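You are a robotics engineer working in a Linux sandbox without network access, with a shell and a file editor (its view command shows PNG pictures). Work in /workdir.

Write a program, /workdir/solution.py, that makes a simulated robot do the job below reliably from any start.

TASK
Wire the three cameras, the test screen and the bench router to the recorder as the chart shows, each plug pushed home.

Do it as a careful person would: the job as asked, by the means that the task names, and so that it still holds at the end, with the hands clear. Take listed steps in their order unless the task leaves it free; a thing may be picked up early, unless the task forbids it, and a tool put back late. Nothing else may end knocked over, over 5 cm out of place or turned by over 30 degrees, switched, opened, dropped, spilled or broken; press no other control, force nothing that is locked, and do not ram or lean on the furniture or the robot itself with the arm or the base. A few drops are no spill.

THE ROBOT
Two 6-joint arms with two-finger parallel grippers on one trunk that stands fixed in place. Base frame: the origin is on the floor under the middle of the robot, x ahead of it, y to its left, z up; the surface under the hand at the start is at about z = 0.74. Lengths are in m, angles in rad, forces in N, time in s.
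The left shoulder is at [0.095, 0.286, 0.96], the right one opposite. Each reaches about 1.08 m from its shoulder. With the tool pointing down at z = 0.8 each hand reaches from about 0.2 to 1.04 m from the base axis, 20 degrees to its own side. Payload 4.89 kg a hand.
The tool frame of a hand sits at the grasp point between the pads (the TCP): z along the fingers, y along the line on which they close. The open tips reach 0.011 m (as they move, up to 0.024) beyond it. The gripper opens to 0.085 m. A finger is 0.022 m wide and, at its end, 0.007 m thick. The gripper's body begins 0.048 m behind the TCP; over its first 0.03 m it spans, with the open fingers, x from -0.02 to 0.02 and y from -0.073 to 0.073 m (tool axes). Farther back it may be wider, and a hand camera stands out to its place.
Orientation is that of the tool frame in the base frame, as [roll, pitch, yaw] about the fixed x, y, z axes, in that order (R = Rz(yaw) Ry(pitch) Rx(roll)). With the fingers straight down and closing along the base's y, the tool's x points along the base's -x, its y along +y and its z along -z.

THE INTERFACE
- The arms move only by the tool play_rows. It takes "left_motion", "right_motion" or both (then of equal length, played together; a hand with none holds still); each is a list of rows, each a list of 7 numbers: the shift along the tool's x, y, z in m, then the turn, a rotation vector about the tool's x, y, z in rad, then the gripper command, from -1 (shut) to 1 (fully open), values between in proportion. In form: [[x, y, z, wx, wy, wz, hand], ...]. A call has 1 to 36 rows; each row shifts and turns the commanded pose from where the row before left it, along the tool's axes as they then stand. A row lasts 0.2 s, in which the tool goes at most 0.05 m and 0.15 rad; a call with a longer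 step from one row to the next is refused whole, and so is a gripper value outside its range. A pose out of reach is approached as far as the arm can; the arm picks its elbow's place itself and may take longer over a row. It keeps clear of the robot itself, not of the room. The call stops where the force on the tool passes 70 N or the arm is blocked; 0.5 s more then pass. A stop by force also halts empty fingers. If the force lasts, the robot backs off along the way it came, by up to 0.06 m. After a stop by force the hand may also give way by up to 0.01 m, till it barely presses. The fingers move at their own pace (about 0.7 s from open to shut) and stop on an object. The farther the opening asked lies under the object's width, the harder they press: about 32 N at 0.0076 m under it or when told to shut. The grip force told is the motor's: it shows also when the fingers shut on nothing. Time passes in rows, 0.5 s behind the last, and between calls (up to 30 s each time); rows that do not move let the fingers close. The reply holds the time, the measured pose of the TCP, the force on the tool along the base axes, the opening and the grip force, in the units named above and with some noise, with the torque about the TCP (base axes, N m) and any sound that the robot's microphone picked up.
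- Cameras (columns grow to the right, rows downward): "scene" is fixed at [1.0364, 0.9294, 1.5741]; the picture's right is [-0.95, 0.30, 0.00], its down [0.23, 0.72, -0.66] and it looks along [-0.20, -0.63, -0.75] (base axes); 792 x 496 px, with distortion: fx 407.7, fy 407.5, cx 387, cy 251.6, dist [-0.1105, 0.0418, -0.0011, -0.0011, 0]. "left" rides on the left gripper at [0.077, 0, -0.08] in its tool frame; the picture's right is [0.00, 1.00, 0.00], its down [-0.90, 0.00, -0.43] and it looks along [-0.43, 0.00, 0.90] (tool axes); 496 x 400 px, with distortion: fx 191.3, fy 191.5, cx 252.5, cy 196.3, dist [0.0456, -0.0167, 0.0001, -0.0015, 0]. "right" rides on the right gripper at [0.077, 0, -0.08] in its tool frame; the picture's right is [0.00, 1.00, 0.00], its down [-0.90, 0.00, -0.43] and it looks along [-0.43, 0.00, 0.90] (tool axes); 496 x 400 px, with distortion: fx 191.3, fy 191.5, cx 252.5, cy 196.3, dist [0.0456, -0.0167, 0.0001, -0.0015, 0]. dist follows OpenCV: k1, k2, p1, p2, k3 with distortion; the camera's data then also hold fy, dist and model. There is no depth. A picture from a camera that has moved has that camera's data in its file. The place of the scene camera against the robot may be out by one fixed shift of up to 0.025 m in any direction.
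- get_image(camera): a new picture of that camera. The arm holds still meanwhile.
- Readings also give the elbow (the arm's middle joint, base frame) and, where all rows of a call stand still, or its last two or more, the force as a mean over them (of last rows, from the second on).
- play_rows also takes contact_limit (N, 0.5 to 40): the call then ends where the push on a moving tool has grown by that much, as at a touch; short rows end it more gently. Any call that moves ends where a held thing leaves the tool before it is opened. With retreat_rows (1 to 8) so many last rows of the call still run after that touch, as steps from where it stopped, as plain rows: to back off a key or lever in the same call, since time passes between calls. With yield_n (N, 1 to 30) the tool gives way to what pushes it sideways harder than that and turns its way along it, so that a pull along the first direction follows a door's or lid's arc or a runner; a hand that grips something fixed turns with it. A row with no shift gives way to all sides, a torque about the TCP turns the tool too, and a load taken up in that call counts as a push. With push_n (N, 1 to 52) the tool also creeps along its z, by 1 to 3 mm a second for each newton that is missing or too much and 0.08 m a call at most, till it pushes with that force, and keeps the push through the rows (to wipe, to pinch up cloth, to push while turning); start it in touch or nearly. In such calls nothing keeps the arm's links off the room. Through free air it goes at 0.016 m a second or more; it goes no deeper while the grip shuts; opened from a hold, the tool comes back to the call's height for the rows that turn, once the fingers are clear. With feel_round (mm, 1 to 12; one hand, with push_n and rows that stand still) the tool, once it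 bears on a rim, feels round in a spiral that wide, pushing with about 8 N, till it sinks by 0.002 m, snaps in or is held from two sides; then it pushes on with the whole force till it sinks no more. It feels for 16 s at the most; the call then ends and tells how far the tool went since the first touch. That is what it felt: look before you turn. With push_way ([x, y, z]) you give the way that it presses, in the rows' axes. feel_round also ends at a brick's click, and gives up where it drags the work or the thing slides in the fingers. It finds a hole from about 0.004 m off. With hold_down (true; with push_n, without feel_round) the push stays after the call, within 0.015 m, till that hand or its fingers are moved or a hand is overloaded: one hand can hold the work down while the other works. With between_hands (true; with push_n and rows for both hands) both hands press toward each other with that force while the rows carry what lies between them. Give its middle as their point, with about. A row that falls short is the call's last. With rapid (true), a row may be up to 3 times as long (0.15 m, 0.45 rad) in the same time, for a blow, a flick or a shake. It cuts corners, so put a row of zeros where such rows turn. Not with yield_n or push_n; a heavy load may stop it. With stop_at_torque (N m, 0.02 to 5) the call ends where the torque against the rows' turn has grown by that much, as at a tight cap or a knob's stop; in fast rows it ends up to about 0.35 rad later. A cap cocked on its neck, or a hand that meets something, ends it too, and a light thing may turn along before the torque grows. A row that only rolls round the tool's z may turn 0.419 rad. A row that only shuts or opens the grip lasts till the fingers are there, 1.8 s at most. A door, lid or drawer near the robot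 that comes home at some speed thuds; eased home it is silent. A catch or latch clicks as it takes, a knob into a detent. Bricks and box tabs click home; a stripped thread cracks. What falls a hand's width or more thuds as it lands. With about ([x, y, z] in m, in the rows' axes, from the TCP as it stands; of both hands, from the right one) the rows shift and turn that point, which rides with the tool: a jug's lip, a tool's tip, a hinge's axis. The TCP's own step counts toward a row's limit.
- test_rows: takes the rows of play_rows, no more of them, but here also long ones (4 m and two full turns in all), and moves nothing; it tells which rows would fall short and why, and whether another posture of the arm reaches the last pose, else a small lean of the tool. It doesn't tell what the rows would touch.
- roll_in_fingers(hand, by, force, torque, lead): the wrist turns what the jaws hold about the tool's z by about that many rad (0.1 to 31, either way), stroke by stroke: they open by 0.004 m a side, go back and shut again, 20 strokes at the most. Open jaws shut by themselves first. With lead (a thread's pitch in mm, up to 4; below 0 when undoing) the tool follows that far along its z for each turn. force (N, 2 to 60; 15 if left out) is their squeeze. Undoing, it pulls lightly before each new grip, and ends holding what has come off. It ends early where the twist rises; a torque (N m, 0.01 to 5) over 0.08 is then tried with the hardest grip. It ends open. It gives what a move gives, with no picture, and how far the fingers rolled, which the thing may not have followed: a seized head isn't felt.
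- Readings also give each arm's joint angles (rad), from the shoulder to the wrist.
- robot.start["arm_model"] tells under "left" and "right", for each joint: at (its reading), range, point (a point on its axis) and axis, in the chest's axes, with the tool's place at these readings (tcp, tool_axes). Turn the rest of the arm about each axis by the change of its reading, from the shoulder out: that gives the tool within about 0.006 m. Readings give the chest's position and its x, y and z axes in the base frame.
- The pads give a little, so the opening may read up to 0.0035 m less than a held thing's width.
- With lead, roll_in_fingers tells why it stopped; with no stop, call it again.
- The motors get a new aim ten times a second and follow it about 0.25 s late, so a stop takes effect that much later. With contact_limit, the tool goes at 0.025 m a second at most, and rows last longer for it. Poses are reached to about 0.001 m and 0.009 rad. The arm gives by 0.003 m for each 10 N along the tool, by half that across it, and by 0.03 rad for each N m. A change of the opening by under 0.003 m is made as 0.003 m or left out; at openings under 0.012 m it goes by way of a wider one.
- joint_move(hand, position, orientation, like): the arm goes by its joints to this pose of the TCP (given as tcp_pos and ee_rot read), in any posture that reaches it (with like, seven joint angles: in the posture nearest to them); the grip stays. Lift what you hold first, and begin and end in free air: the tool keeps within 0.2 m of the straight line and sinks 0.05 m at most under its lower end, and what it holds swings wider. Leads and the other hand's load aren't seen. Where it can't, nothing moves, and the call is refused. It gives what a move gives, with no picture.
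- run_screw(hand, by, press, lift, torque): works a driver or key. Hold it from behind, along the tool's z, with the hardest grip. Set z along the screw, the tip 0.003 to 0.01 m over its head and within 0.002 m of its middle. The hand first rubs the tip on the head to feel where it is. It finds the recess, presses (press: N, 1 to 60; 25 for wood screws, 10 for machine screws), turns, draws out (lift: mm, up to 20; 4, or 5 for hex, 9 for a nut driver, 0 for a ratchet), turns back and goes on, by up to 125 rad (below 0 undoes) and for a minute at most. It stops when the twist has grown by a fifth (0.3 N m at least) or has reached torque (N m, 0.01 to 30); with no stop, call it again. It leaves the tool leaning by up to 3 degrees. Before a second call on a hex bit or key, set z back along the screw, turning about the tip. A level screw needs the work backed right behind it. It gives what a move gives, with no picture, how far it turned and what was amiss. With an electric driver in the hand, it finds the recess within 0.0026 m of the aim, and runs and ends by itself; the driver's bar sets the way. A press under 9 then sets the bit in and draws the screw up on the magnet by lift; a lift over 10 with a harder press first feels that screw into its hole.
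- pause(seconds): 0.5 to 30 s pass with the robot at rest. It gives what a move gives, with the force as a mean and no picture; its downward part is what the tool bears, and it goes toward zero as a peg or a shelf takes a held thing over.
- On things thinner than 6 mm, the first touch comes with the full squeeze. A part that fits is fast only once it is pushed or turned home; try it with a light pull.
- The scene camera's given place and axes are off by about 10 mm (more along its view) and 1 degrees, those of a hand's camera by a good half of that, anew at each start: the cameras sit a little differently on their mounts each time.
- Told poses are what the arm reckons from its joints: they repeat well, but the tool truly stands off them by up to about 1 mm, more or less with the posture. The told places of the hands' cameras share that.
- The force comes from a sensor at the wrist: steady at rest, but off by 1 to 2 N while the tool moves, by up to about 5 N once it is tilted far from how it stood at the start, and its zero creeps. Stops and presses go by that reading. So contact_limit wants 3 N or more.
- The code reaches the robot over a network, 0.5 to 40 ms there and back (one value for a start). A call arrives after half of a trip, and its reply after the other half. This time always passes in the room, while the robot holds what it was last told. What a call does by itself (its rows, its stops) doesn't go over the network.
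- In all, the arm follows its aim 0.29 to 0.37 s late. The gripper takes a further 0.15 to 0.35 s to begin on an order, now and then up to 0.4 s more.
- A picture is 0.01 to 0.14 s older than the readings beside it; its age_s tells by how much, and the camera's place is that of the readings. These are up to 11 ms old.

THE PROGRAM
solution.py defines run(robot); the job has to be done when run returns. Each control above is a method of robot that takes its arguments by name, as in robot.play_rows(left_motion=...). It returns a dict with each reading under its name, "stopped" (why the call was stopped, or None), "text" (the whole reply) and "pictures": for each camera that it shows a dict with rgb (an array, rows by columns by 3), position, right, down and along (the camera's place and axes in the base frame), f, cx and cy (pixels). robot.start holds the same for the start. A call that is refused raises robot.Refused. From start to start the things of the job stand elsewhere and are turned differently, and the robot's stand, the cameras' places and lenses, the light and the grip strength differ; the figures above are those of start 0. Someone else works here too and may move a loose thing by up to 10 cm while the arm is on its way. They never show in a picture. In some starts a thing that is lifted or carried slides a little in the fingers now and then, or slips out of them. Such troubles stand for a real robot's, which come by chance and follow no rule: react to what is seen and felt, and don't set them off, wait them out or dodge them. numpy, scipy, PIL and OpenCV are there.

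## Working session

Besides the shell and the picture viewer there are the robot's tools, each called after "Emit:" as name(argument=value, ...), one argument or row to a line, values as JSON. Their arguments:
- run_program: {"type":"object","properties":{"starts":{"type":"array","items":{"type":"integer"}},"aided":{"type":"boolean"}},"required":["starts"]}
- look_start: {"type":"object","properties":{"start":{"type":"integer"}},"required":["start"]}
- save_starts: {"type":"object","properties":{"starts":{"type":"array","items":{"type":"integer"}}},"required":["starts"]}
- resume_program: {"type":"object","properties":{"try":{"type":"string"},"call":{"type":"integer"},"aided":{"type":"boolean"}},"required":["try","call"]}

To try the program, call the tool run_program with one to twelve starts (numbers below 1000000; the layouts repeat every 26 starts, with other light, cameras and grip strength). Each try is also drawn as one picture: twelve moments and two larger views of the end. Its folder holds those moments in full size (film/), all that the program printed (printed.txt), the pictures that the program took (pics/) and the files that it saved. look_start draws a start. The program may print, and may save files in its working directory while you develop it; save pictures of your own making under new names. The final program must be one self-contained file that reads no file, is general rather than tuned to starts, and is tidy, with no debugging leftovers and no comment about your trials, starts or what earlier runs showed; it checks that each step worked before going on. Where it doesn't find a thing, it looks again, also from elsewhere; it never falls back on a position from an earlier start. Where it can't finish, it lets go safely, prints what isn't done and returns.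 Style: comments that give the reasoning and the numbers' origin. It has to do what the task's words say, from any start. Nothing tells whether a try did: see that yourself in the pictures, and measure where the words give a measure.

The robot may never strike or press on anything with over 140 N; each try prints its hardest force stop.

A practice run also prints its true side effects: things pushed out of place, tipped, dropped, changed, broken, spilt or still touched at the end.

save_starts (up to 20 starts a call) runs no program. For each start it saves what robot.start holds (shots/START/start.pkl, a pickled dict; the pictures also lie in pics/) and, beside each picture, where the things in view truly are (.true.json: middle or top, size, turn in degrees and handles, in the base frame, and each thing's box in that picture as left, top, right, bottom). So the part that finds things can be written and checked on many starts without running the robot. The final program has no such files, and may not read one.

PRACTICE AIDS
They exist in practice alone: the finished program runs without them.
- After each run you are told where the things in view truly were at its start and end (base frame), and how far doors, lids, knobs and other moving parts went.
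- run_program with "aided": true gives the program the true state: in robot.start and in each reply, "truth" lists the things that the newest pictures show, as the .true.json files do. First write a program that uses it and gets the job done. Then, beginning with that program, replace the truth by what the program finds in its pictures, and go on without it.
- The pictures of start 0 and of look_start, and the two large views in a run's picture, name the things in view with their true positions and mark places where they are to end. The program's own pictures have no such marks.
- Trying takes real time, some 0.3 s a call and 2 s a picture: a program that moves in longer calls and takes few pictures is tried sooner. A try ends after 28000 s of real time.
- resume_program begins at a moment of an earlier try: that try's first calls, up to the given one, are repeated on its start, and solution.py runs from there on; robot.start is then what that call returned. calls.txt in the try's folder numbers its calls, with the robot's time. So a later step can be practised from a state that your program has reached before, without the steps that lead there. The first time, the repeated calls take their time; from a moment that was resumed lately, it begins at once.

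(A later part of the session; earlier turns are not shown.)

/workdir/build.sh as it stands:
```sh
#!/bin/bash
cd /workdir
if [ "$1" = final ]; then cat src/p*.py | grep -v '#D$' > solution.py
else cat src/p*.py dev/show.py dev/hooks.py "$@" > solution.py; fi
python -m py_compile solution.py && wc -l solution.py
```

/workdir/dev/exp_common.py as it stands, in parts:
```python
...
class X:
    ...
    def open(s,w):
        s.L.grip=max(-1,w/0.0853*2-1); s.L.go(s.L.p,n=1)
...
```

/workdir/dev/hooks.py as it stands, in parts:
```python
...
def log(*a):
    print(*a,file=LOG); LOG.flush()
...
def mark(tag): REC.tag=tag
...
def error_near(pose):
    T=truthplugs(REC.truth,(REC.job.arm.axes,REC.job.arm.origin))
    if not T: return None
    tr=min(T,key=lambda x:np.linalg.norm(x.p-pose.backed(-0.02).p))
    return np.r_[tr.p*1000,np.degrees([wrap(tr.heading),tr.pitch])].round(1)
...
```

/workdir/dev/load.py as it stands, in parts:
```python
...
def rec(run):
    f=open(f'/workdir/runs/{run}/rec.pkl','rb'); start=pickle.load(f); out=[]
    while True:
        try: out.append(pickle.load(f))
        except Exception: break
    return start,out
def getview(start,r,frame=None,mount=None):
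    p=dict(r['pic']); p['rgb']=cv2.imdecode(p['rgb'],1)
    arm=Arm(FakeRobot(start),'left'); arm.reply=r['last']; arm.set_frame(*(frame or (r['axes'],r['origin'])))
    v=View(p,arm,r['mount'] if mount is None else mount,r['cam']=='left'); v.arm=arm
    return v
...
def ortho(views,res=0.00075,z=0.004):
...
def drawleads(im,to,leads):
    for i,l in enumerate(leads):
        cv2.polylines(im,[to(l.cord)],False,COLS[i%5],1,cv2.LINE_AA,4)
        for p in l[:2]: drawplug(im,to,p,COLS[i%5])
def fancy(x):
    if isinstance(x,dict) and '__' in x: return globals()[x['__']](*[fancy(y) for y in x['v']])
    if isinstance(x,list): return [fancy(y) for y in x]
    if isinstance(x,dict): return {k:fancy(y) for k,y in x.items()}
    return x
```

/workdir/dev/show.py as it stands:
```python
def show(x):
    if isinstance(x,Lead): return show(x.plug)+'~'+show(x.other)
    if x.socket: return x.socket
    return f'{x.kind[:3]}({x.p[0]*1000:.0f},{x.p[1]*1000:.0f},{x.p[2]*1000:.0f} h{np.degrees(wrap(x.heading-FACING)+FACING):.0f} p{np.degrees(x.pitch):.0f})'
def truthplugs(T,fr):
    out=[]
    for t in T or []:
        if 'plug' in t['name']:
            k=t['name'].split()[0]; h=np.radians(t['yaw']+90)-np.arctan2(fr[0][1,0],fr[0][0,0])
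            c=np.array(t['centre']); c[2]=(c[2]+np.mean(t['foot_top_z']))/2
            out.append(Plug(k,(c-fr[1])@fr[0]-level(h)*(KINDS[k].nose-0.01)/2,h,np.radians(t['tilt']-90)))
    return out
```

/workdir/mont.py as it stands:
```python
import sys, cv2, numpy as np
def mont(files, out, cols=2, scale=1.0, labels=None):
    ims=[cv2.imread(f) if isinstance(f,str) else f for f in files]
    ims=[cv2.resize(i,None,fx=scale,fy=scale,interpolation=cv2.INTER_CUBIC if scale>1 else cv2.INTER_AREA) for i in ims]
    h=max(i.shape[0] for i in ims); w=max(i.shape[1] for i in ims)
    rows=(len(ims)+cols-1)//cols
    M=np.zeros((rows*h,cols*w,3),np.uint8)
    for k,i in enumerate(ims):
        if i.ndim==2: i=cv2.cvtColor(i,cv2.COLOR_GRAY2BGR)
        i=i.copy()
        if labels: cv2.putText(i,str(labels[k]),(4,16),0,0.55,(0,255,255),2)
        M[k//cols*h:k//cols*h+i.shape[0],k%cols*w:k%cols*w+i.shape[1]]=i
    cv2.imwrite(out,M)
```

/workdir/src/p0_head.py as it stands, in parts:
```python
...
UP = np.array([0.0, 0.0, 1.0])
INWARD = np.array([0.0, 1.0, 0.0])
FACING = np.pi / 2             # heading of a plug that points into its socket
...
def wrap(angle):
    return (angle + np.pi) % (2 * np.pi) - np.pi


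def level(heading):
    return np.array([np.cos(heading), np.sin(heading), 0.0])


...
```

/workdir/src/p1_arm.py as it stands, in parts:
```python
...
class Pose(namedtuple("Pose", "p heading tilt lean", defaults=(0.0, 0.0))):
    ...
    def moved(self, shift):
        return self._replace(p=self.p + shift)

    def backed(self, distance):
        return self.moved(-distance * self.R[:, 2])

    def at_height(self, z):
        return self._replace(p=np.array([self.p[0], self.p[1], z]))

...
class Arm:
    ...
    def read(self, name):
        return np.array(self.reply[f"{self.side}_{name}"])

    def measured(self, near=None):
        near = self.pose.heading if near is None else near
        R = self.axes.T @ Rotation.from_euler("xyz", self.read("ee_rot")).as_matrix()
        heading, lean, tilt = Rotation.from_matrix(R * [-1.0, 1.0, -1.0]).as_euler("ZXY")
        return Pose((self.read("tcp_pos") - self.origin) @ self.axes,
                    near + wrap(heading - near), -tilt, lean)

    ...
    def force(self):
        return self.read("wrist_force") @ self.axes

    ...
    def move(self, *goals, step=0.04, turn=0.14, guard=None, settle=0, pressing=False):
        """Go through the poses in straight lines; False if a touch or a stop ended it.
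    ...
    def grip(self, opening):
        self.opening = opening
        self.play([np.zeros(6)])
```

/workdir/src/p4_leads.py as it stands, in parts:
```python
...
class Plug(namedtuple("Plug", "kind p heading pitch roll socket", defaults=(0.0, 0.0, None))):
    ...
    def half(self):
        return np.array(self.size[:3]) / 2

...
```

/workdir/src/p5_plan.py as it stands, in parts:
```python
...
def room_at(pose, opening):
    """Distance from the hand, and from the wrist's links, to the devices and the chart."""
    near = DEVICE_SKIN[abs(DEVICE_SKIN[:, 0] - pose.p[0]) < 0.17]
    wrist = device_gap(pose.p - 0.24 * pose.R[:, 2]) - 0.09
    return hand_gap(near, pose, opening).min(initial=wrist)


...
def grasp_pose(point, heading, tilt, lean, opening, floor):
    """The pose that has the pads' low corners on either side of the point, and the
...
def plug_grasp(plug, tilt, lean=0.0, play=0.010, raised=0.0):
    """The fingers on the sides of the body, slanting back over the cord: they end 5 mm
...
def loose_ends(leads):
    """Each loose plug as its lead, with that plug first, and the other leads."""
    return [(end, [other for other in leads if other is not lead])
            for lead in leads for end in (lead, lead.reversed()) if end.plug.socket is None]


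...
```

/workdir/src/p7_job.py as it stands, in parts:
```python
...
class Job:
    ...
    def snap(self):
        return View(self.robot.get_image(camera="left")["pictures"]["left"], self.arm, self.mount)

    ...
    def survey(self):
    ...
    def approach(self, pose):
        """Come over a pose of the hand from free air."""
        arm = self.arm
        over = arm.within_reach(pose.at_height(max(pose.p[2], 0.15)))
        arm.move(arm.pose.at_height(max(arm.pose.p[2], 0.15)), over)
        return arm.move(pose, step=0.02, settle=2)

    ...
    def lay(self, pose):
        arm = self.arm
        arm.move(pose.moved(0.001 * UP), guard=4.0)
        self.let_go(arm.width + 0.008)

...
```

```bash
cd /workdir && cat > dev/review.py <<'E'
exec(open('/workdir/dev/load.py').read())
run=sys.argv[1]; pick=[int(a) for a in sys.argv[2:]]
start,R=rec(run); ims=[]; cur=[]; n=-1
res=0.00075 if 0<len(pick)<=4 else 0.0015
for i,r in enumerate(R):
    if r.get('tag')=='survey': cur.append(r)
    elif r.get('note')=='survey':
        n+=1
        if not pick or n in pick:
            im,to=ortho([getview(start,c) for c in cur],res); drawleads(im,to,fancy(r['leads']))
            if i+1<len(R) and R[i+1].get('note')=='move':
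                m=fancy(R[i+1]['move']); cv2.arrowedLine(im,tuple(map(int,to(m.lead.plug.p))),tuple(map(int,to(m.goal.p))),(0,0,0),1,cv2.LINE_AA,4)
            cv2.putText(im,f"{n} c{r['call']}",(5,15),0,0.5,(0,0,200),1); ims.append(im)
        cur=[]
mont(ims,'/workdir/v/a.png',1 if res<0.001 else 2)
E
python dev/review.py 007_start0; head -75 runs/007_start0/log.txt | cut -c1-250; grep -v '^      ' runs/007_start0/log.txt | grep -v '^  \(yel\|bl\)'
```

```text
mount [-0.0022 -0.0045 -0.0062 -0.0009  0.0001  0.0062] origin [0.8917 0.2919 0.7401] counts [ 5  4  6  7  7 10  7  6  7  3]
  yellow [(88, 19), (112, 37)] ['yel(-253,-53,7 h166 p1)~yel(138,-134,6 h-10 p0)', 'yel(-384,-114,7 h177 p0)~yel(16,-129,6 h-2 p-0)', 'yel(347,-51,7 h8 p2)~yel(-49,-86,6 h186 p-0)']
  black [(98, 12), (126, 39)] ['bla(166,-84,6 h178 p0)~bla(565,-103,6 h-2 p-0)']
  blue [(57, 19), (89, 40)] ['blu(539,-189,7 h-4 p-1)~blu(137,-180,6 h178 p-0)']
MOVE yel(16,-129,6 h-2 p-0) -> CAM 2 -2.84 best -2.84
      52 78  p [  16.3 -107.8  110.4] F [0.6 0.  0. ] w 85.3 0.1 
      54 81  p [ -20.9 -127.9  150.7] F [ 1.1  0.3 -0.1] w 23.2 0.0 
      55 83  p [ -21.1 -128.    81.4] F [ 0.6 -0.1  0.6] w 23.2 0.1 
  close 0.68 yel(16,-129,6 h-2 p0) error [ 1.1 -0.8  0.3 -0.1  0.   0.   1.3]
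  grasp [-2. 25.  0.] [ 0.0048 -0.1282  0.0279] 0.023 0.31
      57 85 {'contact_limit': 7.0} p [  -5.9 -128.    50.5] F [ 0.9 -0.1  0.8] w 23.2 0.2 
      58 87 {'contact_limit': 4.0} p [   5.  -128.1   28. ] F [ 0.5 -0.8  0.7] w 23.2 0.1 
      59 88  p [   5.  -128.1   28. ] F [ 0.8 -0.2  0.9] w 12.7 31.6 
  held [ 1.1 -0.7 -0.2 -0.2  0.   0.   1.3]
      61 95 {'contact_limit': 7.0} p [ 42.3 -65.4  87.8] F [ 0.6  0.2 -0.6] w 13.2 32.2 
      62 98 {'contact_limit': 7.0} p [ 41.6 -43.5  61.6] F [ 0.9  0.1 -0.7] w 13.2 32.0 
      63 99  p [ 41.6 -43.5  61.6] F [0.8 0.3 0. ] w 13.2 31.4 
  front [ 41.5 -33.   40.2  90.    0. ]
      65 100  p [ 41.7 -39.4  61.8] F [ 0.4  0.5 -0.7] w 13.2 31.3 
      66 100  p [ 41.7 -37.4  61.7] F [ 0.7  0.8 -0.6] w 13.2 31.8 
      67 101  p [ 41.9 -35.6  61.6] F [ 0.4  1.3 -0.6] w 13.2 31.8 
      68 102  p [ 41.5 -33.5  61.6] F [-0.6  0.8 -1.8] w 12.7 31.8 
      69 103  p [ 41.5 -32.3  61.7] F [-0.7 -1.4 -0.2] w 12.7 32.3 
      70 104  p [ 41.4 -31.   61.5] F [-0.4 -3.5 -0.5] w 12.7 32.1 
      71 104  p [ 41.4 -29.8  61.8] F [-0.6 -6.6  0.9] w 12.7 31.7 
      72 105  p [ 41.4 -29.1  61.8] F [-0.5 -8.4  1.4] w 12.7 31.7 
      73 106  p [ 41.7 -26.8  61.9] F [ 0.4 -9.3  0.7] w 12.7 31.8 
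      74 107  p [ 41.6 -24.4  61.7] F [-0.4 -9.1  0.5] w 12.7 31.7 ['heard: snap']
      75 108  p [ 41.4 -24.1  61.7] F [  1.1 -13.5   1.5] w 12.7 31.7 
      76 108  p [ 41.4 -24.1  61.8] F [  0.7 -18.4   1.7] w 12.7 32.1 
      77 109  p [ 41.7 -24.1  61.8] F [-0.4 -0.6 -0.3] w 12.7 32.1 
      78 110  p [ 41.7 -24.1  61.8] F [0.4 0.8 0. ] w 20.8 0.0 
      79 113 {'contact_limit': 7.0} p [ 41.4 -45.1 107.7] F [ 0.8  0.9 -0.8] w 20.8 0.1 
      80 116 {'contact_limit': 7.0} p [ 42.9 -44.6 159.9] F [ 0.5  1.3 -0.7] w 20.8 0.0 
  yellow [(85, 20), (107, 44)] ['yel(-284,-129,6 h173 p-0)~CAM 2', 'yel(137,-134,7 h-10 p1)~yel(-253,-53,7 h167 p1)', 'yel(347,-51,7 h7 p1)~yel(-49,-86,6 h186 p-0)']
  black [(90, 12), (120, 38)] ['bla(166,-84,6 h178 p0)~bla(566,-103,6 h-2 p0)']
  blue [(53, 18), (77, 39)] ['blu(539,-189,7 h-3 p-1)~blu(139,-181,7 h180 p-1)']
MOVE yel(-49,-86,6 h186 p-0) -> yel(-289,-175,6 h180 p0) -3.27 best -3.27
      97 146  p [-49.7 -65.3 109.3] F [ 0.4  0.4 -0.2] w 20.8 0.0 
      99 149  p [-26.  -71.  150.1] F [ 0.  -0.6 -0.5] w 18.1 0.0 
      100 151  p [-27.  -69.8  87. ] F [-0.3 -0.6 -0.3] w 18.1 0.0 
  close 0.66 yel(-48,-86,6 h186 p0) error [ 1.2 -1.2  0.3  0.4  0.   0.   0.8]
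  grasp [186.  15.   9.] [-0.0405 -0.0812  0.0299] 0.019 0.68
      102 154 {'contact_limit': 7.0} p [-34.3 -77.6  53.7] F [ 0.2 -0.8  0.2] w 18.1 0.0 
      103 155 {'contact_limit': 4.0} p [-41.  -80.7  30. ] F [ 0.6 -0.6 -0.3] w 18.1 0.1 
      104 156  p [-41.  -80.7  30.2] F [ 0.  -1.   0.9] w 13.5 31.3 
  held [ 1.2 -0.7 -0.3  1.3  0.   0.   0.8]
      106 169 {'contact_limit': 7.0} p [-281.1 -170.2   88.1] F [ 0.3  0.1 -0.1] w 13.5 32.1 
      107 172 {'contact_limit': 4.0} p [-280.9 -171.2   30.8] F [ 0.6 -0.1  0.1] w 13.5 32.1 
      108 174  p [-281.  -171.2   30.9] F [ 0.6 -0.2  0.1] w 21.3 0.0 
      109 176 {'contact_limit': 7.0} p [-268.4 -163.6   78.5] F [ 0.4 -0.3 -1. ] w 21.3 0.1 
      110 180 {'contact_limit': 7.0} p [-264.2 -166.2  160.3] F [ 0.1 -0.6 -1.1] w 21.3 0.1 
  yellow [(98, 14), (124, 39)] ['yel(-281,-129,7 h175 p0)~CAM 2', 'yel(-253,-53,7 h166 p1)~yel(138,-134,7 h-10 p0)', 'yel(-289,-176,6 h180 p0)~yel(91,-83,7 h20 p1)']
  black [(108, 12), (129, 38)] ['bla(166,-84,6 h178 p-0)~bla(565,-103,6 h-3 p0)']
  blue [(54, 18), (72, 41)] ['blu(138,-180,6 h179 p-0)~blu(539,-189,7 h-5 p-3)']
MOVE yel(91,-83,7 h20 p1) -> CAM 1 -0.35 best -0.35
      127 210  p [ 91.3 -62.5 110.2] F [ 0.4  0.4 -0.2] w 21.3 0.1 
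      129 212  p [ 68.3 -90.6 150.2] F [0.9 0.6 0.4] w 24.0 0.0 
      130 214  p [ 68.6 -91.6  85.1] F [1.1 0.1 0.8] w 24.0 0.0 
  close 0.73 yel(91,-83,7 h20 p0) error [ 1.  -1.  -0.4 -0.3  0.2 -1.   1. ]
  grasp [20. 15.  0.] [ 0.0834 -0.0857  0.0275] 0.023 0.12
      132 217 {'contact_limit': 7.0} p [ 77.2 -87.6  51.9] F [0.6 0.1 0.5] w 24.0 0.1 
      133 218 {'contact_limit': 4.0} p [ 83.5 -85.   27.5] F [0.1 0.6 0.3] w 24.0 0.1 
      134 220  p [ 83.5 -85.   27.5] F [0.1 0.5 0.4] w 12.7 32.4 
  held [ 0.1  0.2 -0.4 -0.2  0.2 -1.   1. ]
      136 226 {'contact_limit': 7.0} p [ -0.4 -63.6  87.4] F [ 1.5  0.4 -0.5] w 13.2 31.9 
      137 229 {'contact_limit': 7.0} p [  0.7 -41.4  61.6] F [ 0.7  0.3 -0.8] w 13.2 31.9 
      138 230  p [ -0.7 -40.8  61.4] F [ 1.2  0.2 -0.5] w 13.2 31.5 
  front [ -1.  -33.1  40.9  90.   -1. ]
      140 231  p [ -0.5 -37.   60.4] F [ 0.7  0.  -0.4] w 13.2 31.8 
      141 231  p [ -0.7 -35.5  61.1] F [ 0.3  0.4 -0.6] w 13.2 32.3 
      142 232  p [ -0.7 -33.6  61.2] F [-0.   0.1 -0.6] w 13.2 32.1 
      143 233  p [ -0.6 -31.5  61.1] F [ 0.5 -0.8 -0.1] w 12.7 32.0 
      144 234  p [ -0.6 -29.9  61.1] F [ 0.9 -2.4  0.6] w 12.7 32.0 
      145 234  p [ -0.8 -28.9  61.1] F [ 1.  -5.1  0.8] w 12.7 31.4 
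mount [-0.0022 -0.0045 -0.0062 -0.0009  0.0001  0.0062] origin [0.8917 0.2919 0.7401] counts [ 5  4  6  7  7 10  7  6  7  3]
MOVE yel(16,-129,6 h-2 p-0) -> CAM 2 -2.84 best -2.84
  close 0.68 yel(16,-129,6 h-2 p0) error [ 1.1 -0.8  0.3 -0.1  0.   0.   1.3]
  grasp [-2. 25.  0.] [ 0.0048 -0.1282  0.0279] 0.023 0.31
  held [ 1.1 -0.7 -0.2 -0.2  0.   0.   1.3]
  front [ 41.5 -33.   40.2  90.    0. ]
MOVE yel(-49,-86,6 h186 p-0) -> yel(-289,-175,6 h180 p0) -3.27 best -3.27
  close 0.66 yel(-48,-86,6 h186 p0) error [ 1.2 -1.2  0.3  0.4  0.   0.   0.8]
  grasp [186.  15.   9.] [-0.0405 -0.0812  0.0299] 0.019 0.68
  held [ 1.2 -0.7 -0.3  1.3  0.   0.   0.8]
MOVE yel(91,-83,7 h20 p1) -> CAM 1 -0.35 best -0.35
  close 0.73 yel(91,-83,7 h20 p0) error [ 1.  -1.  -0.4 -0.3  0.2 -1.   1. ]
  grasp [20. 15.  0.] [ 0.0834 -0.0857  0.0275] 0.023 0.12
  held [ 0.1  0.2 -0.4 -0.2  0.2 -1.   1. ]
  front [ -1.  -33.1  40.9  90.   -1. ]
MOVE bla(166,-84,6 h178 p-0) -> SCREEN 0.0 best 0.0
  close 0.81 bla(166,-84,6 h178 p-1) error [ 1.1 -1.1  0.5 -0.3 -1.5  0.   0.4]
  grasp [178.  25.   0.] [ 0.1768 -0.0846  0.0279] 0.031 0.0
  held [ 1.8 -0.2  0.5 -0.1 -1.5  0.   0.4]
  front [137.6 -31.   39.2  90.   -2. ]
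MOVE blu(138,-181,7 h179 p1) -> NET -0.18 best -0.18
  close 0.66 blu(138,-181,6 h179 p-0) error [ 1.5 -0.7  0.2  0.2 -0.   0.   0.2]
  grasp [179.  25.   0.] [ 0.1499 -0.1809  0.0279] 0.025 0.0
  held [ 1.5 -0.7 -0.3 -0.1 -0.   0.   0.2]
  front [189.3 -30.9  39.9  91.    0. ]
MOVE yel(137,-134,7 h-10 p0) -> CAM 3 -0.09 best -0.09
  close 0.68 yel(137,-134,6 h-10 p0) error [ 1.  -0.9  0.3  0.5  0.   0.   1.4]
  grasp [-10.  25.   0.] [ 0.1265 -0.1322  0.0279] 0.023 0.0
  held [ 1.  -0.7 -0.2 -0.3  0.   0.   1.4]
  front [ 83.9 -33.   39.2  90.    0. ]
MOVE yel(-319,-179,6 h186 p0) -> GATE 0.0 best 0.0
  close 0.77 yel(-319,-179,6 h184 p0) error [ 1.4 -1.   0.3 -0.8  0.   0.  -1.3]
  grasp [184.  25.   0.] [-0.3082 -0.1778  0.0279] 0.023 0.0
  held [ 0.7 -0.  -0.2 -0.1  0.   0.  -1.3]
  front [-78.  -32.4  40.2  90.    0. ]
MOVE yel(-227,-69,7 h153 p0) -> STAIRS 0.0 best 0.0
  close 0.73 yel(-227,-68,6 h152 p0) error [ 1.4 -1.2  0.2 -1.1  0.   0.  -0.5]
  grasp [152.  25.   0.] [-0.2176 -0.0735  0.0279] 0.023 0.0
  held [ 2.  -0.7 -0.3 -0.4  0.   0.  -0.5]
  front [-157.2  -32.5   40.2   90.     0. ]
MOVE yel(-248,-149,6 h160 p0) -> LOBBY 0.0 best 0.0
  close 0.86 yel(-248,-149,6 h159 p-0) error [ 0.7 -0.4  0.2  0.4 -0.   0.  -0. ]
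  grasp [159.  32.   0.] [-0.2365 -0.1534  0.0277] 0.023 0.09
  held [ 1.7 -0.5 -0.3  0.  -0.   0.  -0. ]
  front [-237.9  -32.5   39.2   90.     0. ]
MOVE bla(448,-126,6 h16 p0) -> TEST SCREEN 0.0 best 0.0
  close 0.83 bla(448,-126,6 h16 p-1) error [ 1.3 -1.3  0.4  0.3 -0.9  0.  -0.4]
  grasp [16. 25.  0.] [ 0.4373 -0.1289  0.0279] 0.031 0.0
  held [ 0.8  0.3  0.4  0.2 -0.9  0.  -0.4]
  front [297.4 -33.7  39.7  89.   -1. ]
MOVE blu(462,-201,6 h5 p-0) -> ROUTER -0.79 best -0.79
  close 0.66 blu(461,-202,7 h5 p0) error [ 0.5 -1.1  0.4 -0.2  0.4  0.   1.6]
  grasp [ 5. 25.  0.] [ 0.4494 -0.2026  0.0279] 0.025 0.0
  held [ 0.5 -0.  -0.1  0.5  0.4  0.   1.6]
  front [417.6 -31.4  40.2  89.    0. ]
```

View /workdir/v/a.png

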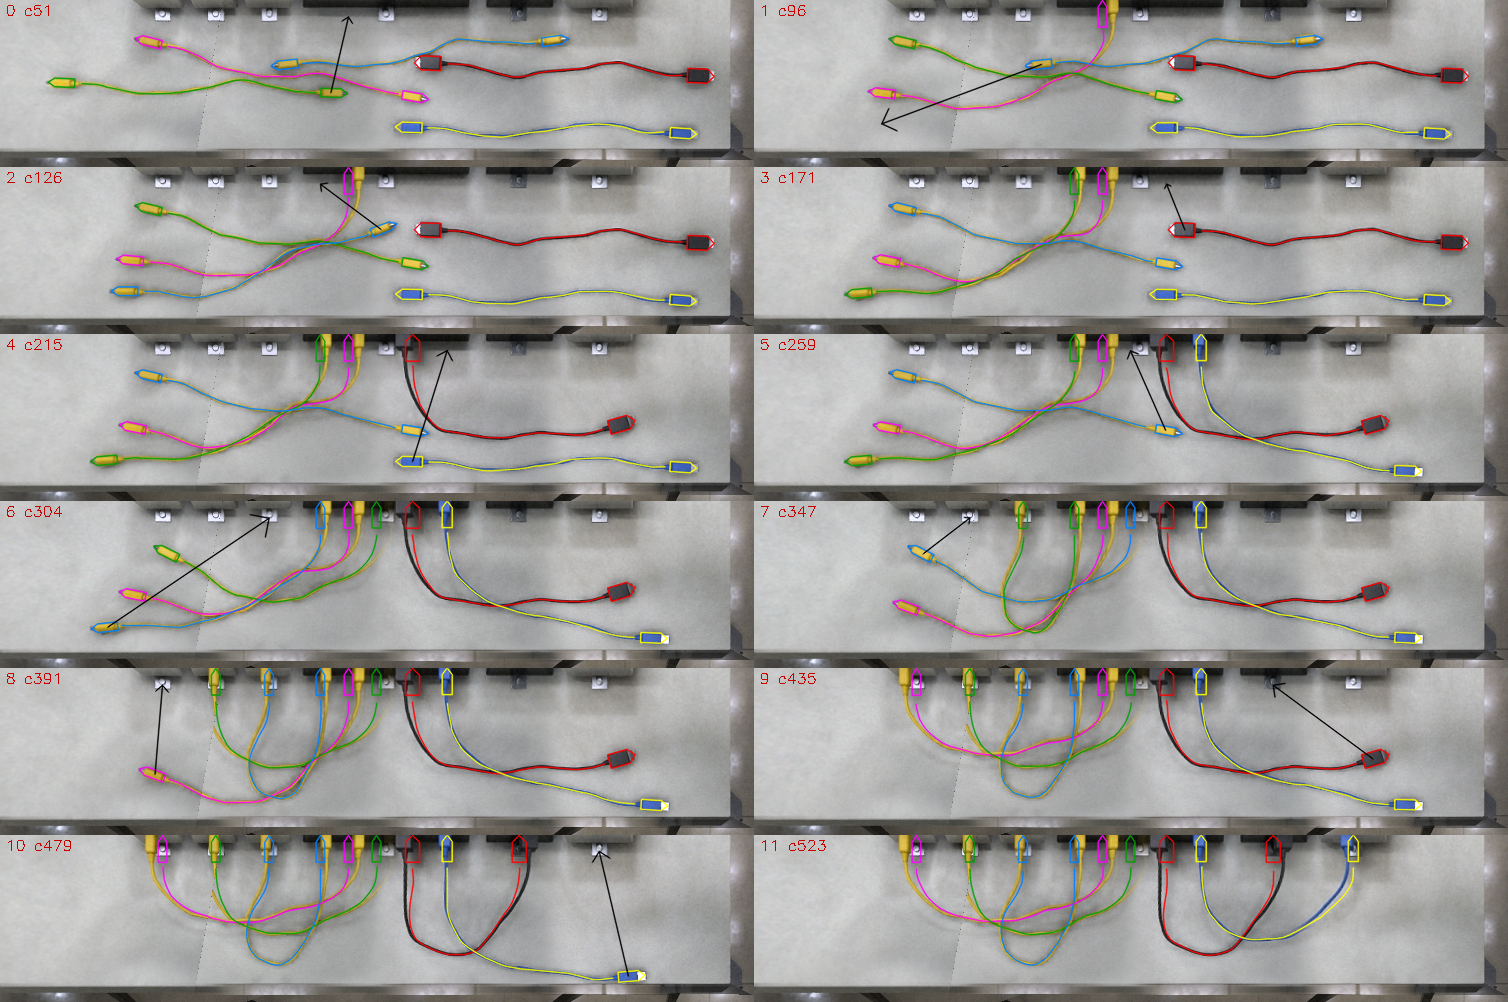

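```bash
cd /workdir && cat > lg.sh <<'E'
#!/bin/bash
# compact log: moves, and the calls that stopped or made a noise other than a snap
grep -v '^  \(yellow\|black\|blue\|held\|front\)' runs/$1/log.txt | awk '!/^      / || (/\[.[a-zA-Z]/ && !/\[.heard: snap.\]/)' | cut -c1-${2:-210}
E
chmod +x lg.sh; ./lg.sh 007_start1 | head -20; echo; ./lg.sh 007_start16 | head -40; echo; ./lg.sh 007_start19 | grep -v 'close\|grasp' | head -30;  python dev/review.py 007_start19 0 1 2 3 4 5 6 7; cp v/a.png v/b.png; python dev/review.py 007_start16 0 1 2 3 4 5 6 7
```

```text
mount [-0.0035  0.0001  0.0048 -0.0045 -0.0015 -0.0031] origin [0.8233 0.3634 0.7401] counts [5 4 6 7 6 9 6 5 6 3]
MOVE yel(61,-21,2 h19 p0) -> yel(61,-175,6 h0 p0) -3.83 best -5.94
  close 0.0 yel(61,-21,2 h19 p0) error [-2.  19.3 -4.7 17.1  0.  -1.   0. ]
MOVE yel(-210,-55,7 h179 p3) -> yel(-250,-115,6 h180 p0) -2.8 best -4.78
  close 0.51 yel(-209,-55,7 h179 p1) error [ 0.1 -0.6 -0.2 -3.1  1.  -2.  -0.8]
  grasp [179.   5.  -9.] [-0.2033 -0.0594  0.0331] 0.023 0.94
MOVE yel(59,-45,2 h-1 p0) -> yel(99,-85,6 h0 p0) -1.85 best -3.93
  close 0.29 yel(61,-45,6 h6 p0) error [-0.6  1.3 -0.5  1.9  0.  -1.  -0.2]
MOVE yel(130,-27,2 h8 p0) -> yel(90,-85,6 h0 p0) -2.41 best -4.06
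  close 0.27 yel(130,-27,7 h14 p1) error [-1.   0.6  0.4  3.2  0.6  0.   0.7]
MOVE yel(59,-42,2 h3 p0) -> yel(99,-85,6 h0 p0) -1.93 best -4.01
  close 0.21 yel(61,-45,6 h2 p-0) error [-0.4  1.8 -0.5 -1.7 -0.  -1.  -0.3]
MOVE yel(61,-45,6 h4 p0) -> yel(101,-85,6 h0 p0) -2.21 best -4.28
  close 0.25 yel(61,-45,6 h4 p0) error [-0.8  1.3 -0.5  0.1  0.  -1.  -0.2]
MOVE yel(130,-30,9 h8 p0) -> yel(90,-85,6 h0 p0) -2.19 best -4.24
  close 0.28 yel(130,-27,7 h15 p2) error [-1.   0.2  0.8  4.1  2.2  0.   0.4]
MOVE yel(60,-45,7 h5 p-2) -> yel(60,-85,6 h0 p0) -2.14 best -4.21
  close 0.29 yel(61,-46,6 h5 p0) error [-0.5  0.7 -0.5  1.1  0.1 -1.   0.1]
MOVE yel(131,-29,10 h9 p0) -> yel(91,-85,6 h0 p0) -2.14 best -3.91
  close 0.26 yel(130,-27,7 h14 p2) error [-1.3  0.2  0.7  3.   1.5  0.   0.5]

mount [ 0.0019  0.0032 -0.0074 -0.0068  0.007   0.0037] origin [0.8571 0.3288 0.7403] counts [ 5  4  7  9  8 10  8  7  7  3]
MOVE yel(-123,-21,8 h151 p3) -> yel(-303,-115,6 h180 p0) -2.89 best -2.89
  close 0.38 yel(-124,-21,7 h151 p2) error [-0.7 -0.6  0.3 -3.8  2.1 -2.  -1. ]
MOVE yel(-123,-21,7 h151 p2) -> yel(-303,-115,6 h180 p0) -2.96 best -2.96
  close 0.41 yel(-123,-21,7 h152 p1) error [-0.2 -0.7  0.1 -2.9  1.2 -2.  -1.3]
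  grasp [152.  15. -17.] [-0.1194 -0.0313  0.0321] 0.023 0.88
MOVE yel(88,-76,7 h10 p1) -> CAM 1 -0.56 best -0.73
  close 0.67 yel(89,-76,6 h9 p0) error [-0.6 -1.3  0.5 -1.1  0.   0.   0.6]
  grasp [ 9. 25.  0.] [ 0.0783 -0.0775  0.0279] 0.023 0.02
MOVE bla(431,-28,6 h2 p1) -> bla(561,-145,6 h0 p0) -0.54 best -1.14
  close 0.61 bla(431,-28,6 h2 p1) error [-0.8 -0.8  0.6  0.9  1.4  0.   0.6]
  grasp [ 2. 15. 25.] [ 0.4229 -0.0416  0.035 ] 0.031 1.19
MOVE bla(431,-21,6 h3 p2) -> bla(561,-145,6 h0 p0) -1.46 best -1.46
  close 0.89 bla(431,-21,6 h3 p1) error [-0.6 -0.9  0.4  1.3  0.7  0.   1.1]
  grasp [ 3. 15. 25.] [ 0.4236 -0.0364  0.0382] 0.027000000000000003 2.43
MOVE bla(431,-21,6 h3 p1) -> bla(561,-145,6 h0 p0) -1.43 best -1.43
  close 0.81 bla(431,-21,6 h2 p0) error [-0.3 -0.8  0.3  0.5  0.   0.   0.2]
MOVE bla(431,-21,6 h3 p2) -> bla(561,-145,6 h0 p0) -1.41 best -1.41
  close 0.79 bla(431,-21,6 h3 p-0) error [-0.3 -0.7  0.2  0.7 -0.   0.   1. ]
  grasp [ 3. 15. 25.] [ 0.4237 -0.0364  0.0382] 0.027000000000000003 2.43
MOVE bla(31,-36,6 h181 p1) -> bla(-149,-85,6 h180 p0) -1.32 best -1.56
  close 0.77 bla(31,-36,6 h181 p-0) error [-0.6 -1.4  0.2 -0.3 -0.   0.   0.1]
  grasp [181.   5. -17.] [ 0.0375 -0.0435  0.0322] 0.031 0.55
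MOVE bla(31,-28,6 h180 p1) -> bla(-149,-85,6 h180 p0) -2.21 best -2.3
  close 0.64 bla(31,-28,6 h180 p0) error [-0.6 -1.2  0.3 -0.3  0.3  0.  -0.8]
  grasp [180.  15. -25.] [ 0.0397 -0.0418  0.035 ] 0.031 1.21
MOVE blu(170,-169,6 h176 p0) -> NET -0.21 best -3.22
  close 0.64 blu(171,-169,6 h177 p0) error [-0.4 -1.2  0.4 -0.4  0.   0.  -2.4]
  grasp [177.  25.   0.] [ 0.1833 -0.1698  0.0279] 0.025 0.0
MOVE blu(495,-194,6 h-0 p-0) -> blu(495,-145,6 h0 p0) 1.56 best -3.09
  close 0.68 blu(494,-194,6 h-3 p-0) error [-1.  -1.1  0.4 -0.1 -0.   0.   0.8]
  grasp [-3. 15.  0.] [ 0.4851 -0.194   0.0275] 0.025 0.04
MOVE yel(100,-125,7 h10 p-1) -> CAM 2 2.83 best -3.08
  close 0.67 yel(101,-124,6 h10 p0) error [-0.8 -1.   0.4  0.   0.   0.  -0.1]
  grasp [10. 25.  0.] [ 0.0902 -0.1262  0.0279] 0.023 0.0
MOVE yel(-270,-57,7 h153 p-0) -> yel(-270,-85,6 h180 p0) 2.23 best -5.4
  close 0.78 yel(-270,-57,6 h150 p0) error [-0.5 -1.1  0.5 -1.9  0.   0.  -0.8]
  grasp [150.  15.   0.] [-0.2627 -0.0613  0.0275] 0.023 0.04
MOVE yel(-272,-86,7 h163 p1) -> yel(-272,-175,6 h180 p0) 4.24 best -5.41
  close 0.78 yel(-272,-87,7 h161 p2) error [-0.7 -1.7  0.9 -1.5  1.7  0.  -2.7]

mount [-0.0025 -0.0049  0.0055  0.0053 -0.0117  0.0128] origin [0.8577 0.3268 0.7401] counts [6 4 5 8 7 7 7 4 9 3]
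MOVE bla(95,-29,8 h169 p-3) -> bla(55,-85,6 h180 p0) -4.89 best -4.89
      59 94  p [101.6 -38.8  35.6] F [0.1 0.8 2. ] w 0.0 23.1 ['stopped in row 1 (left hand): the held thing left the tool; the commanded pose is now the measured one']
MOVE yel(201,-41,7 h6 p2) -> yel(161,-85,6 h0 p0) -3.91 best -5.0
MOVE bla(491,-81,6 h-6 p1) -> bla(571,-85,6 h0 p0) -0.01 best -0.07
MOVE yel(161,-85,7 h-5 p-1) -> CAM 3 -0.1 best -0.1
MOVE bla(176,-30,6 h169 p-1) -> bla(176,-85,6 h180 p0) 0.15 best -1.73
MOVE yel(34,-145,7 h1 p-1) -> CAM 1 0.05 best -3.03
MOVE bla(572,-84,6 h-2 p0) -> bla(812,-145,6 h0 p0) 0.45 best -3.09
      264 483 {'contact_limit': 4.0} p [ 803.5 -145.    78.9] F [-0.4 -1.7 -1. ] w 20.7 28.9 ["left hand out of reach, approached as far as the arm can: row 1 (row 1: the arm would meet the robot's body; short 
      265 484  p [ 803.6 -145.    78.9] F [-0.5 -1.3 -1.1] w 28.7 0.0 ['heard: thud, thud, thud']
MOVE blu(154,-156,6 h180 p0) -> NET 0.0 best 0.0
MOVE yel(-381,-132,6 h175 p0) -> yel(-341,-115,6 h180 p0) 0.74 best 0.74
MOVE yel(46,-192,6 h-12 p0) -> CAM 2 -0.39 best -0.39
MOVE yel(-325,-167,6 h188 p0) -> GATE 0.5 best 0.5
MOVE yel(-225,-54,7 h152 p-1) -> STAIRS 0.5 best 0.5
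MOVE yel(-273,-131,7 h172 p-1) -> LOBBY 0.5 best 0.5
MOVE blu(504,-160,6 h5 p0) -> ROUTER 3.5 best 3.5
```

View /workdir/v/b.png

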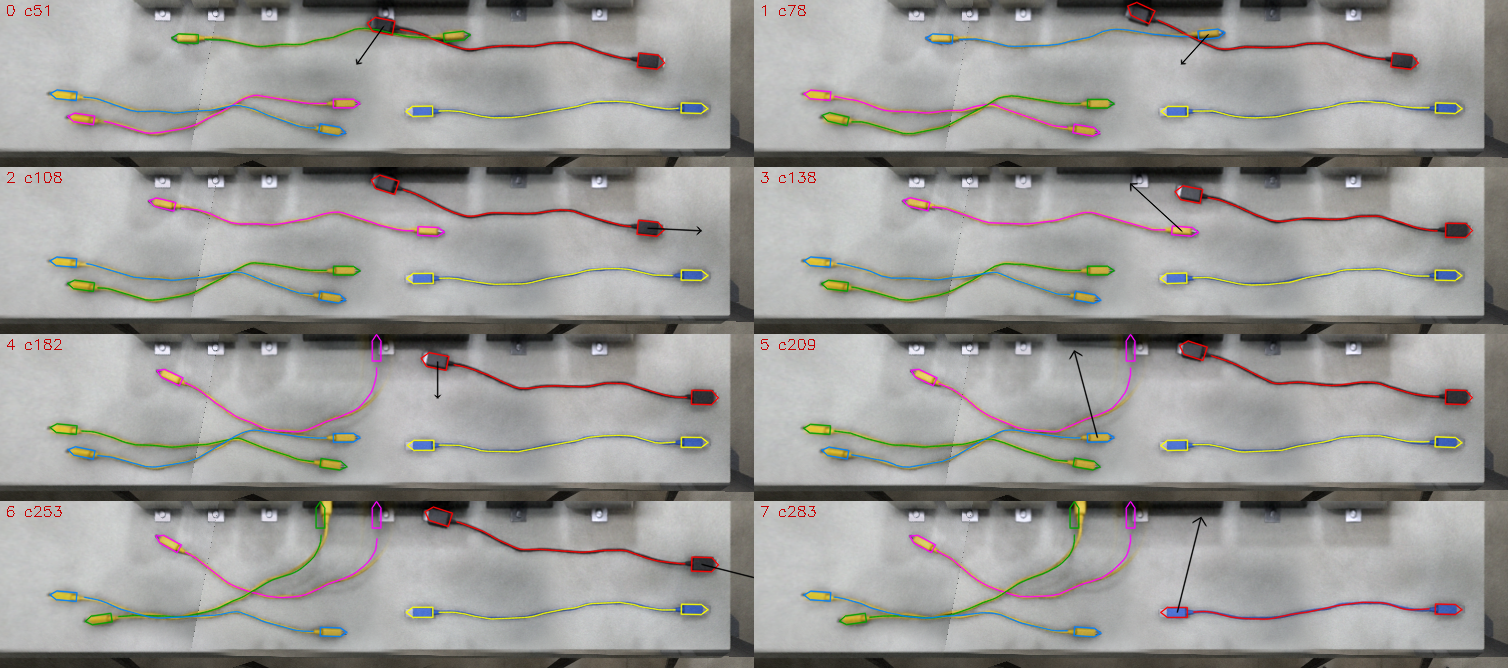

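View /workdir/v/a.png

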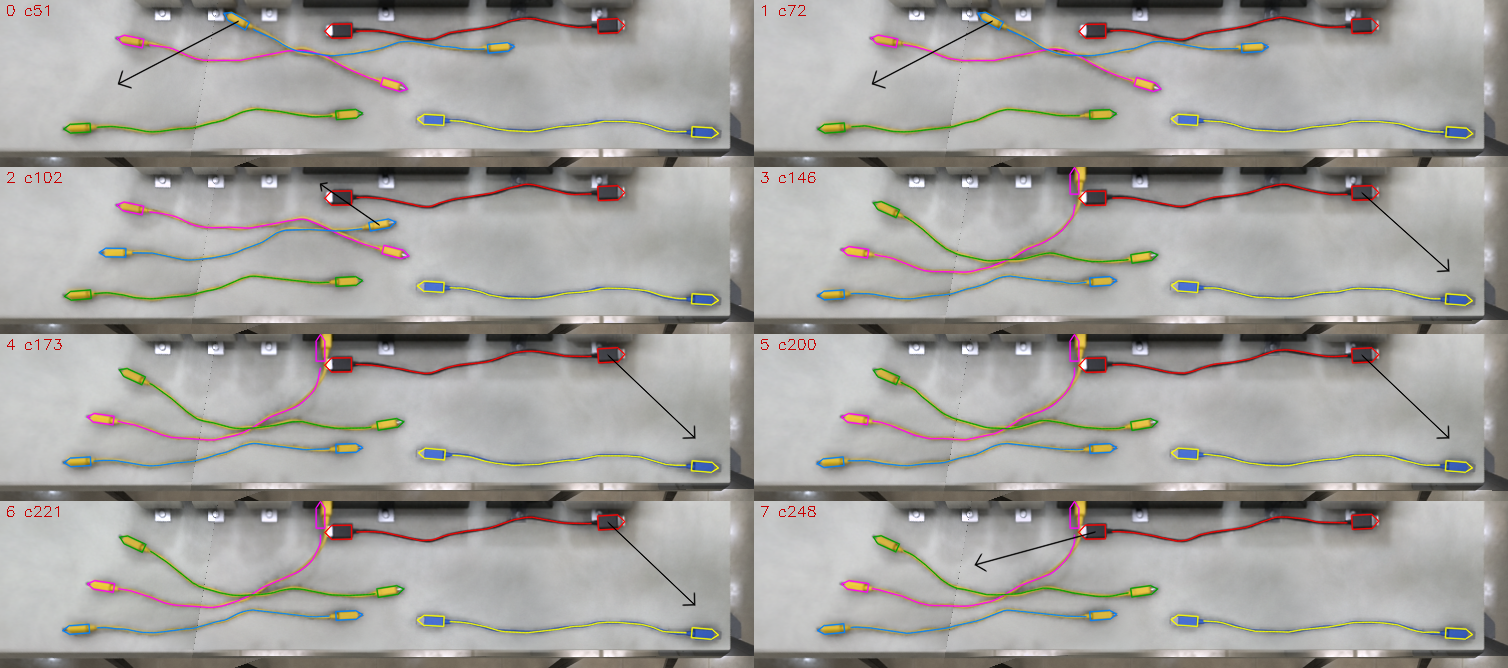

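```bash
cd /workdir && cat > dev/exp1.py <<'E'
def wire(self):
    arm=self.arm
    leads=self.survey()
    ends=sorted([e for e,_ in loose_ends(leads)],key=lambda e:-e.plug.p[1])
    blacks=[e for e in ends if e.plug.kind=='black']; yel=[e for e in ends if e.plug.kind=='yellow']
    mark('exp')
    for e in (blacks[0],yel[0]):
        plug=e.plug; log('PRESS',show(plug))
        arm.opening=0.004
        pose=grasp_pose(plug.p-0.006*INWARD,FACING,np.radians(8),0,0,plug.p[2]+plug.half[2])
        self.approach(pose.backed(0.03)); arm.move(pose.moved(0.003*UP),settle=2)
        f0=arm.force
        for k in range(12):
            arm.move(arm.pose.moved(-0.0007*UP),pressing=True)
            if arm.force[2]-f0[2]>4: break
        for k in range(5):
            arm.move(arm.pose.moved(-0.008*INWARD),pressing=True,step=0.004); self.snap(); log('   at',error_near(arm.pose))
        arm.move(arm.pose.at_height(0.16))
    e=blacks[1]; plug=e.plug; log('LEAN',show(plug))
    pose,op=plug_grasp(plug,np.radians(5),np.radians(17*np.sign(np.cos(plug.heading))),0.006)
    arm.opening=op; self.approach(pose.backed(0.03)); arm.move(pose,guard=4,settle=1); arm.move(pose.moved(-0.008*UP),guard=3,step=0.001)
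    arm.move(arm.measured().moved(0.0003*UP),pressing=True); self.snap(); arm.grip(0); self.snap(); log('   at',error_near(arm.pose))
    arm.move(arm.measured().backed(0.03),guard=7); self.snap(); log('   at',error_near(arm.pose))
    self.lay(pose)
    k=np.argmin(e.cord[10:-10,1])+10; d=e.cord[k+2]-e.cord[k-2]; h=np.arctan2(d[1],d[0]); h=FACING+wrap(h-FACING); h+=np.radians(30)*np.sign(FACING-h)
    log('CORD',e.cord[k])
    pose=grasp_pose(e.cord[k]-0.006*level(h),h,np.radians(10),0,0.02,0.003); log(room_at(pose,0.02))
    arm.opening=0.02; self.approach(pose.backed(0.06)); arm.move(pose,guard=4,settle=1); arm.move(pose.moved(-0.006*UP),guard=3,step=0.001)
    arm.move(arm.measured().moved(0.0005*UP),pressing=True); self.snap(); arm.grip(0); self.snap()
    arm.move(arm.measured().moved([0,-0.02,0.02]),arm.measured().moved([0,-0.1,0.02]),guard=7); self.snap()
    self.lay(pose.moved(-0.1*INWARD))
    self.survey()
Job.wire=wire
E
./build.sh dev/exp1.py
```

```text
1274 solution.py
```

Emit:
run_program(
  starts=[16,24],
  aided=true,
)

```text
start 16: the program ran to its end; ended at 201 s after 143 calls; force stops 0; side effects: none; picture: runs/008_start16/film.png
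truly, at the start (base frame, m): yellow video lead middle [0.85, 0.562, 0.743]; yellow video plug middle [0.984, 0.71, 0.746], turned -42.0 degrees; yellow video plug middle [0.717, 0.414, 0.746], turned 138.0 degrees; yellow video lead middle [0.864, 0.442, 0.744]; yellow video plug middle [1.021, 0.563, 0.746], turned -54.0 degrees; yellow video plug middle [0.7, 0.334, 0.747], turned 118.0 degrees; yellow video lead middle [0.768, 0.322, 0.744]; yellow video plug middle [0.93, 0.43, 0.747], turned -70.0 degrees; yellow video plug middle [0.626, 0.182, 0.746], turned 138.0 degrees; black screen lead middle [0.671, 0.186, 0.743]; black screen plug middle [0.81, 0.33, 0.746], turned -44.0 degrees; black screen plug middle [0.533, 0.043, 0.746], turned 136.0 degrees; blue network lead middle [0.468, 0.191, 0.743]; blue network plug middle [0.618, 0.327, 0.746], turned -48.0 degrees; blue network plug middle [0.319, 0.055, 0.746], turned 132.0 degrees; caddy leaflet middle [0.828, -0.199, 0.873], turned 45.0 degrees
truly, at the end (base frame, m): yellow video lead middle [0.85, 0.562, 0.743]; yellow video plug middle [0.984, 0.71, 0.746], turned -42.0 degrees; yellow video plug middle [0.717, 0.414, 0.746], turned 138.0 degrees; yellow video lead middle [0.864, 0.441, 0.744]; yellow video plug middle [1.021, 0.563, 0.746], turned -54.0 degrees; yellow video lead middle [0.768, 0.322, 0.744]; yellow video plug middle [0.927, 0.437, 0.747], turned -65.0 degrees; yellow video plug middle [0.626, 0.182, 0.746], turned 138.0 degrees; black screen lead middle [0.669, 0.184, 0.743]; black screen plug middle [0.809, 0.325, 0.746], turned -47.0 degrees; black screen plug middle [0.53, 0.042, 0.746], turned 135.0 degrees; blue network lead middle [0.468, 0.191, 0.743]; blue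 network plug middle [0.319, 0.055, 0.746], turned 132.0 degrees; small white bulb middle [1.241, 0.831, 0.772], turned -135.0 degrees; wooden bulb rest middle [1.241, 0.831, 0.749], turned -135.0 degrees; sample lamp middle [1.333, 0.562, 0.888], turned -135.0 degrees
0

start 24: the program ran to its end; ended at 204 s after 141 calls; force stops 0; side effects: none; picture: runs/008_start24/film.png
truly, at the start (base frame, m): yellow video lead middle [0.934, 0.564, 0.744]; yellow video plug middle [1.09, 0.69, 0.746], turned -52.0 degrees; yellow video plug middle [0.772, 0.449, 0.746], turned 125.0 degrees; yellow video lead middle [0.882, 0.543, 0.743]; yellow video plug middle [0.999, 0.704, 0.746], turned -37.0 degrees; yellow video plug middle [0.763, 0.384, 0.746], turned 140.0 degrees; yellow video lead middle [0.735, 0.267, 0.743]; yellow video plug middle [0.875, 0.404, 0.746], turned -49.0 degrees; yellow video plug middle [0.581, 0.15, 0.746], turned 117.0 degrees; black screen lead middle [0.648, 0.165, 0.745]; black screen plug middle [0.781, 0.312, 0.746], turned -40.0 degrees; black screen plug middle [0.504, 0.03, 0.746], turned 131.0 degrees; blue network lead middle [0.517, 0.2, 0.743]; blue network plug middle [0.658, 0.346, 0.746], turned -44.0 degrees; blue network plug middle [0.377, 0.054, 0.746], turned 136.0 degrees; caddy leaflet middle [0.828, -0.199, 0.873], turned 45.0 degrees
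truly, at the end (base frame, m): yellow video lead middle [0.934, 0.564, 0.744]; yellow video plug middle [1.09, 0.69, 0.746], turned -52.0 degrees; yellow video plug middle [0.772, 0.449, 0.746], turned 125.0 degrees; yellow video lead middle [0.882, 0.543, 0.743]; yellow video plug middle [0.999, 0.704, 0.746], turned -37.0 degrees; yellow video plug middle [0.763, 0.384, 0.746], turned 140.0 degrees; yellow video lead middle [0.735, 0.267, 0.743]; yellow video plug middle [0.872, 0.409, 0.746], turned -48.0 degrees; yellow video plug middle [0.581, 0.149, 0.746], turned 117.0 degrees; black screen lead middle [0.645, 0.165, 0.745]; black screen plug middle [0.785, 0.305, 0.746], turned -49.0 degrees; black screen plug middle [0.502, 0.03, 0.746], turned 129.0 degrees; blue network lead middle [0.515, 0.2, 0.743]; blue network plug middle [0.655, 0.345, 0.746], turned -48.0 degrees; blue network plug middle [0.376, 0.054, 0.746], turned 136.0 degrees; small white bulb middle [1.241, 0.831, 0.772], turned -135.0 degrees
0
```

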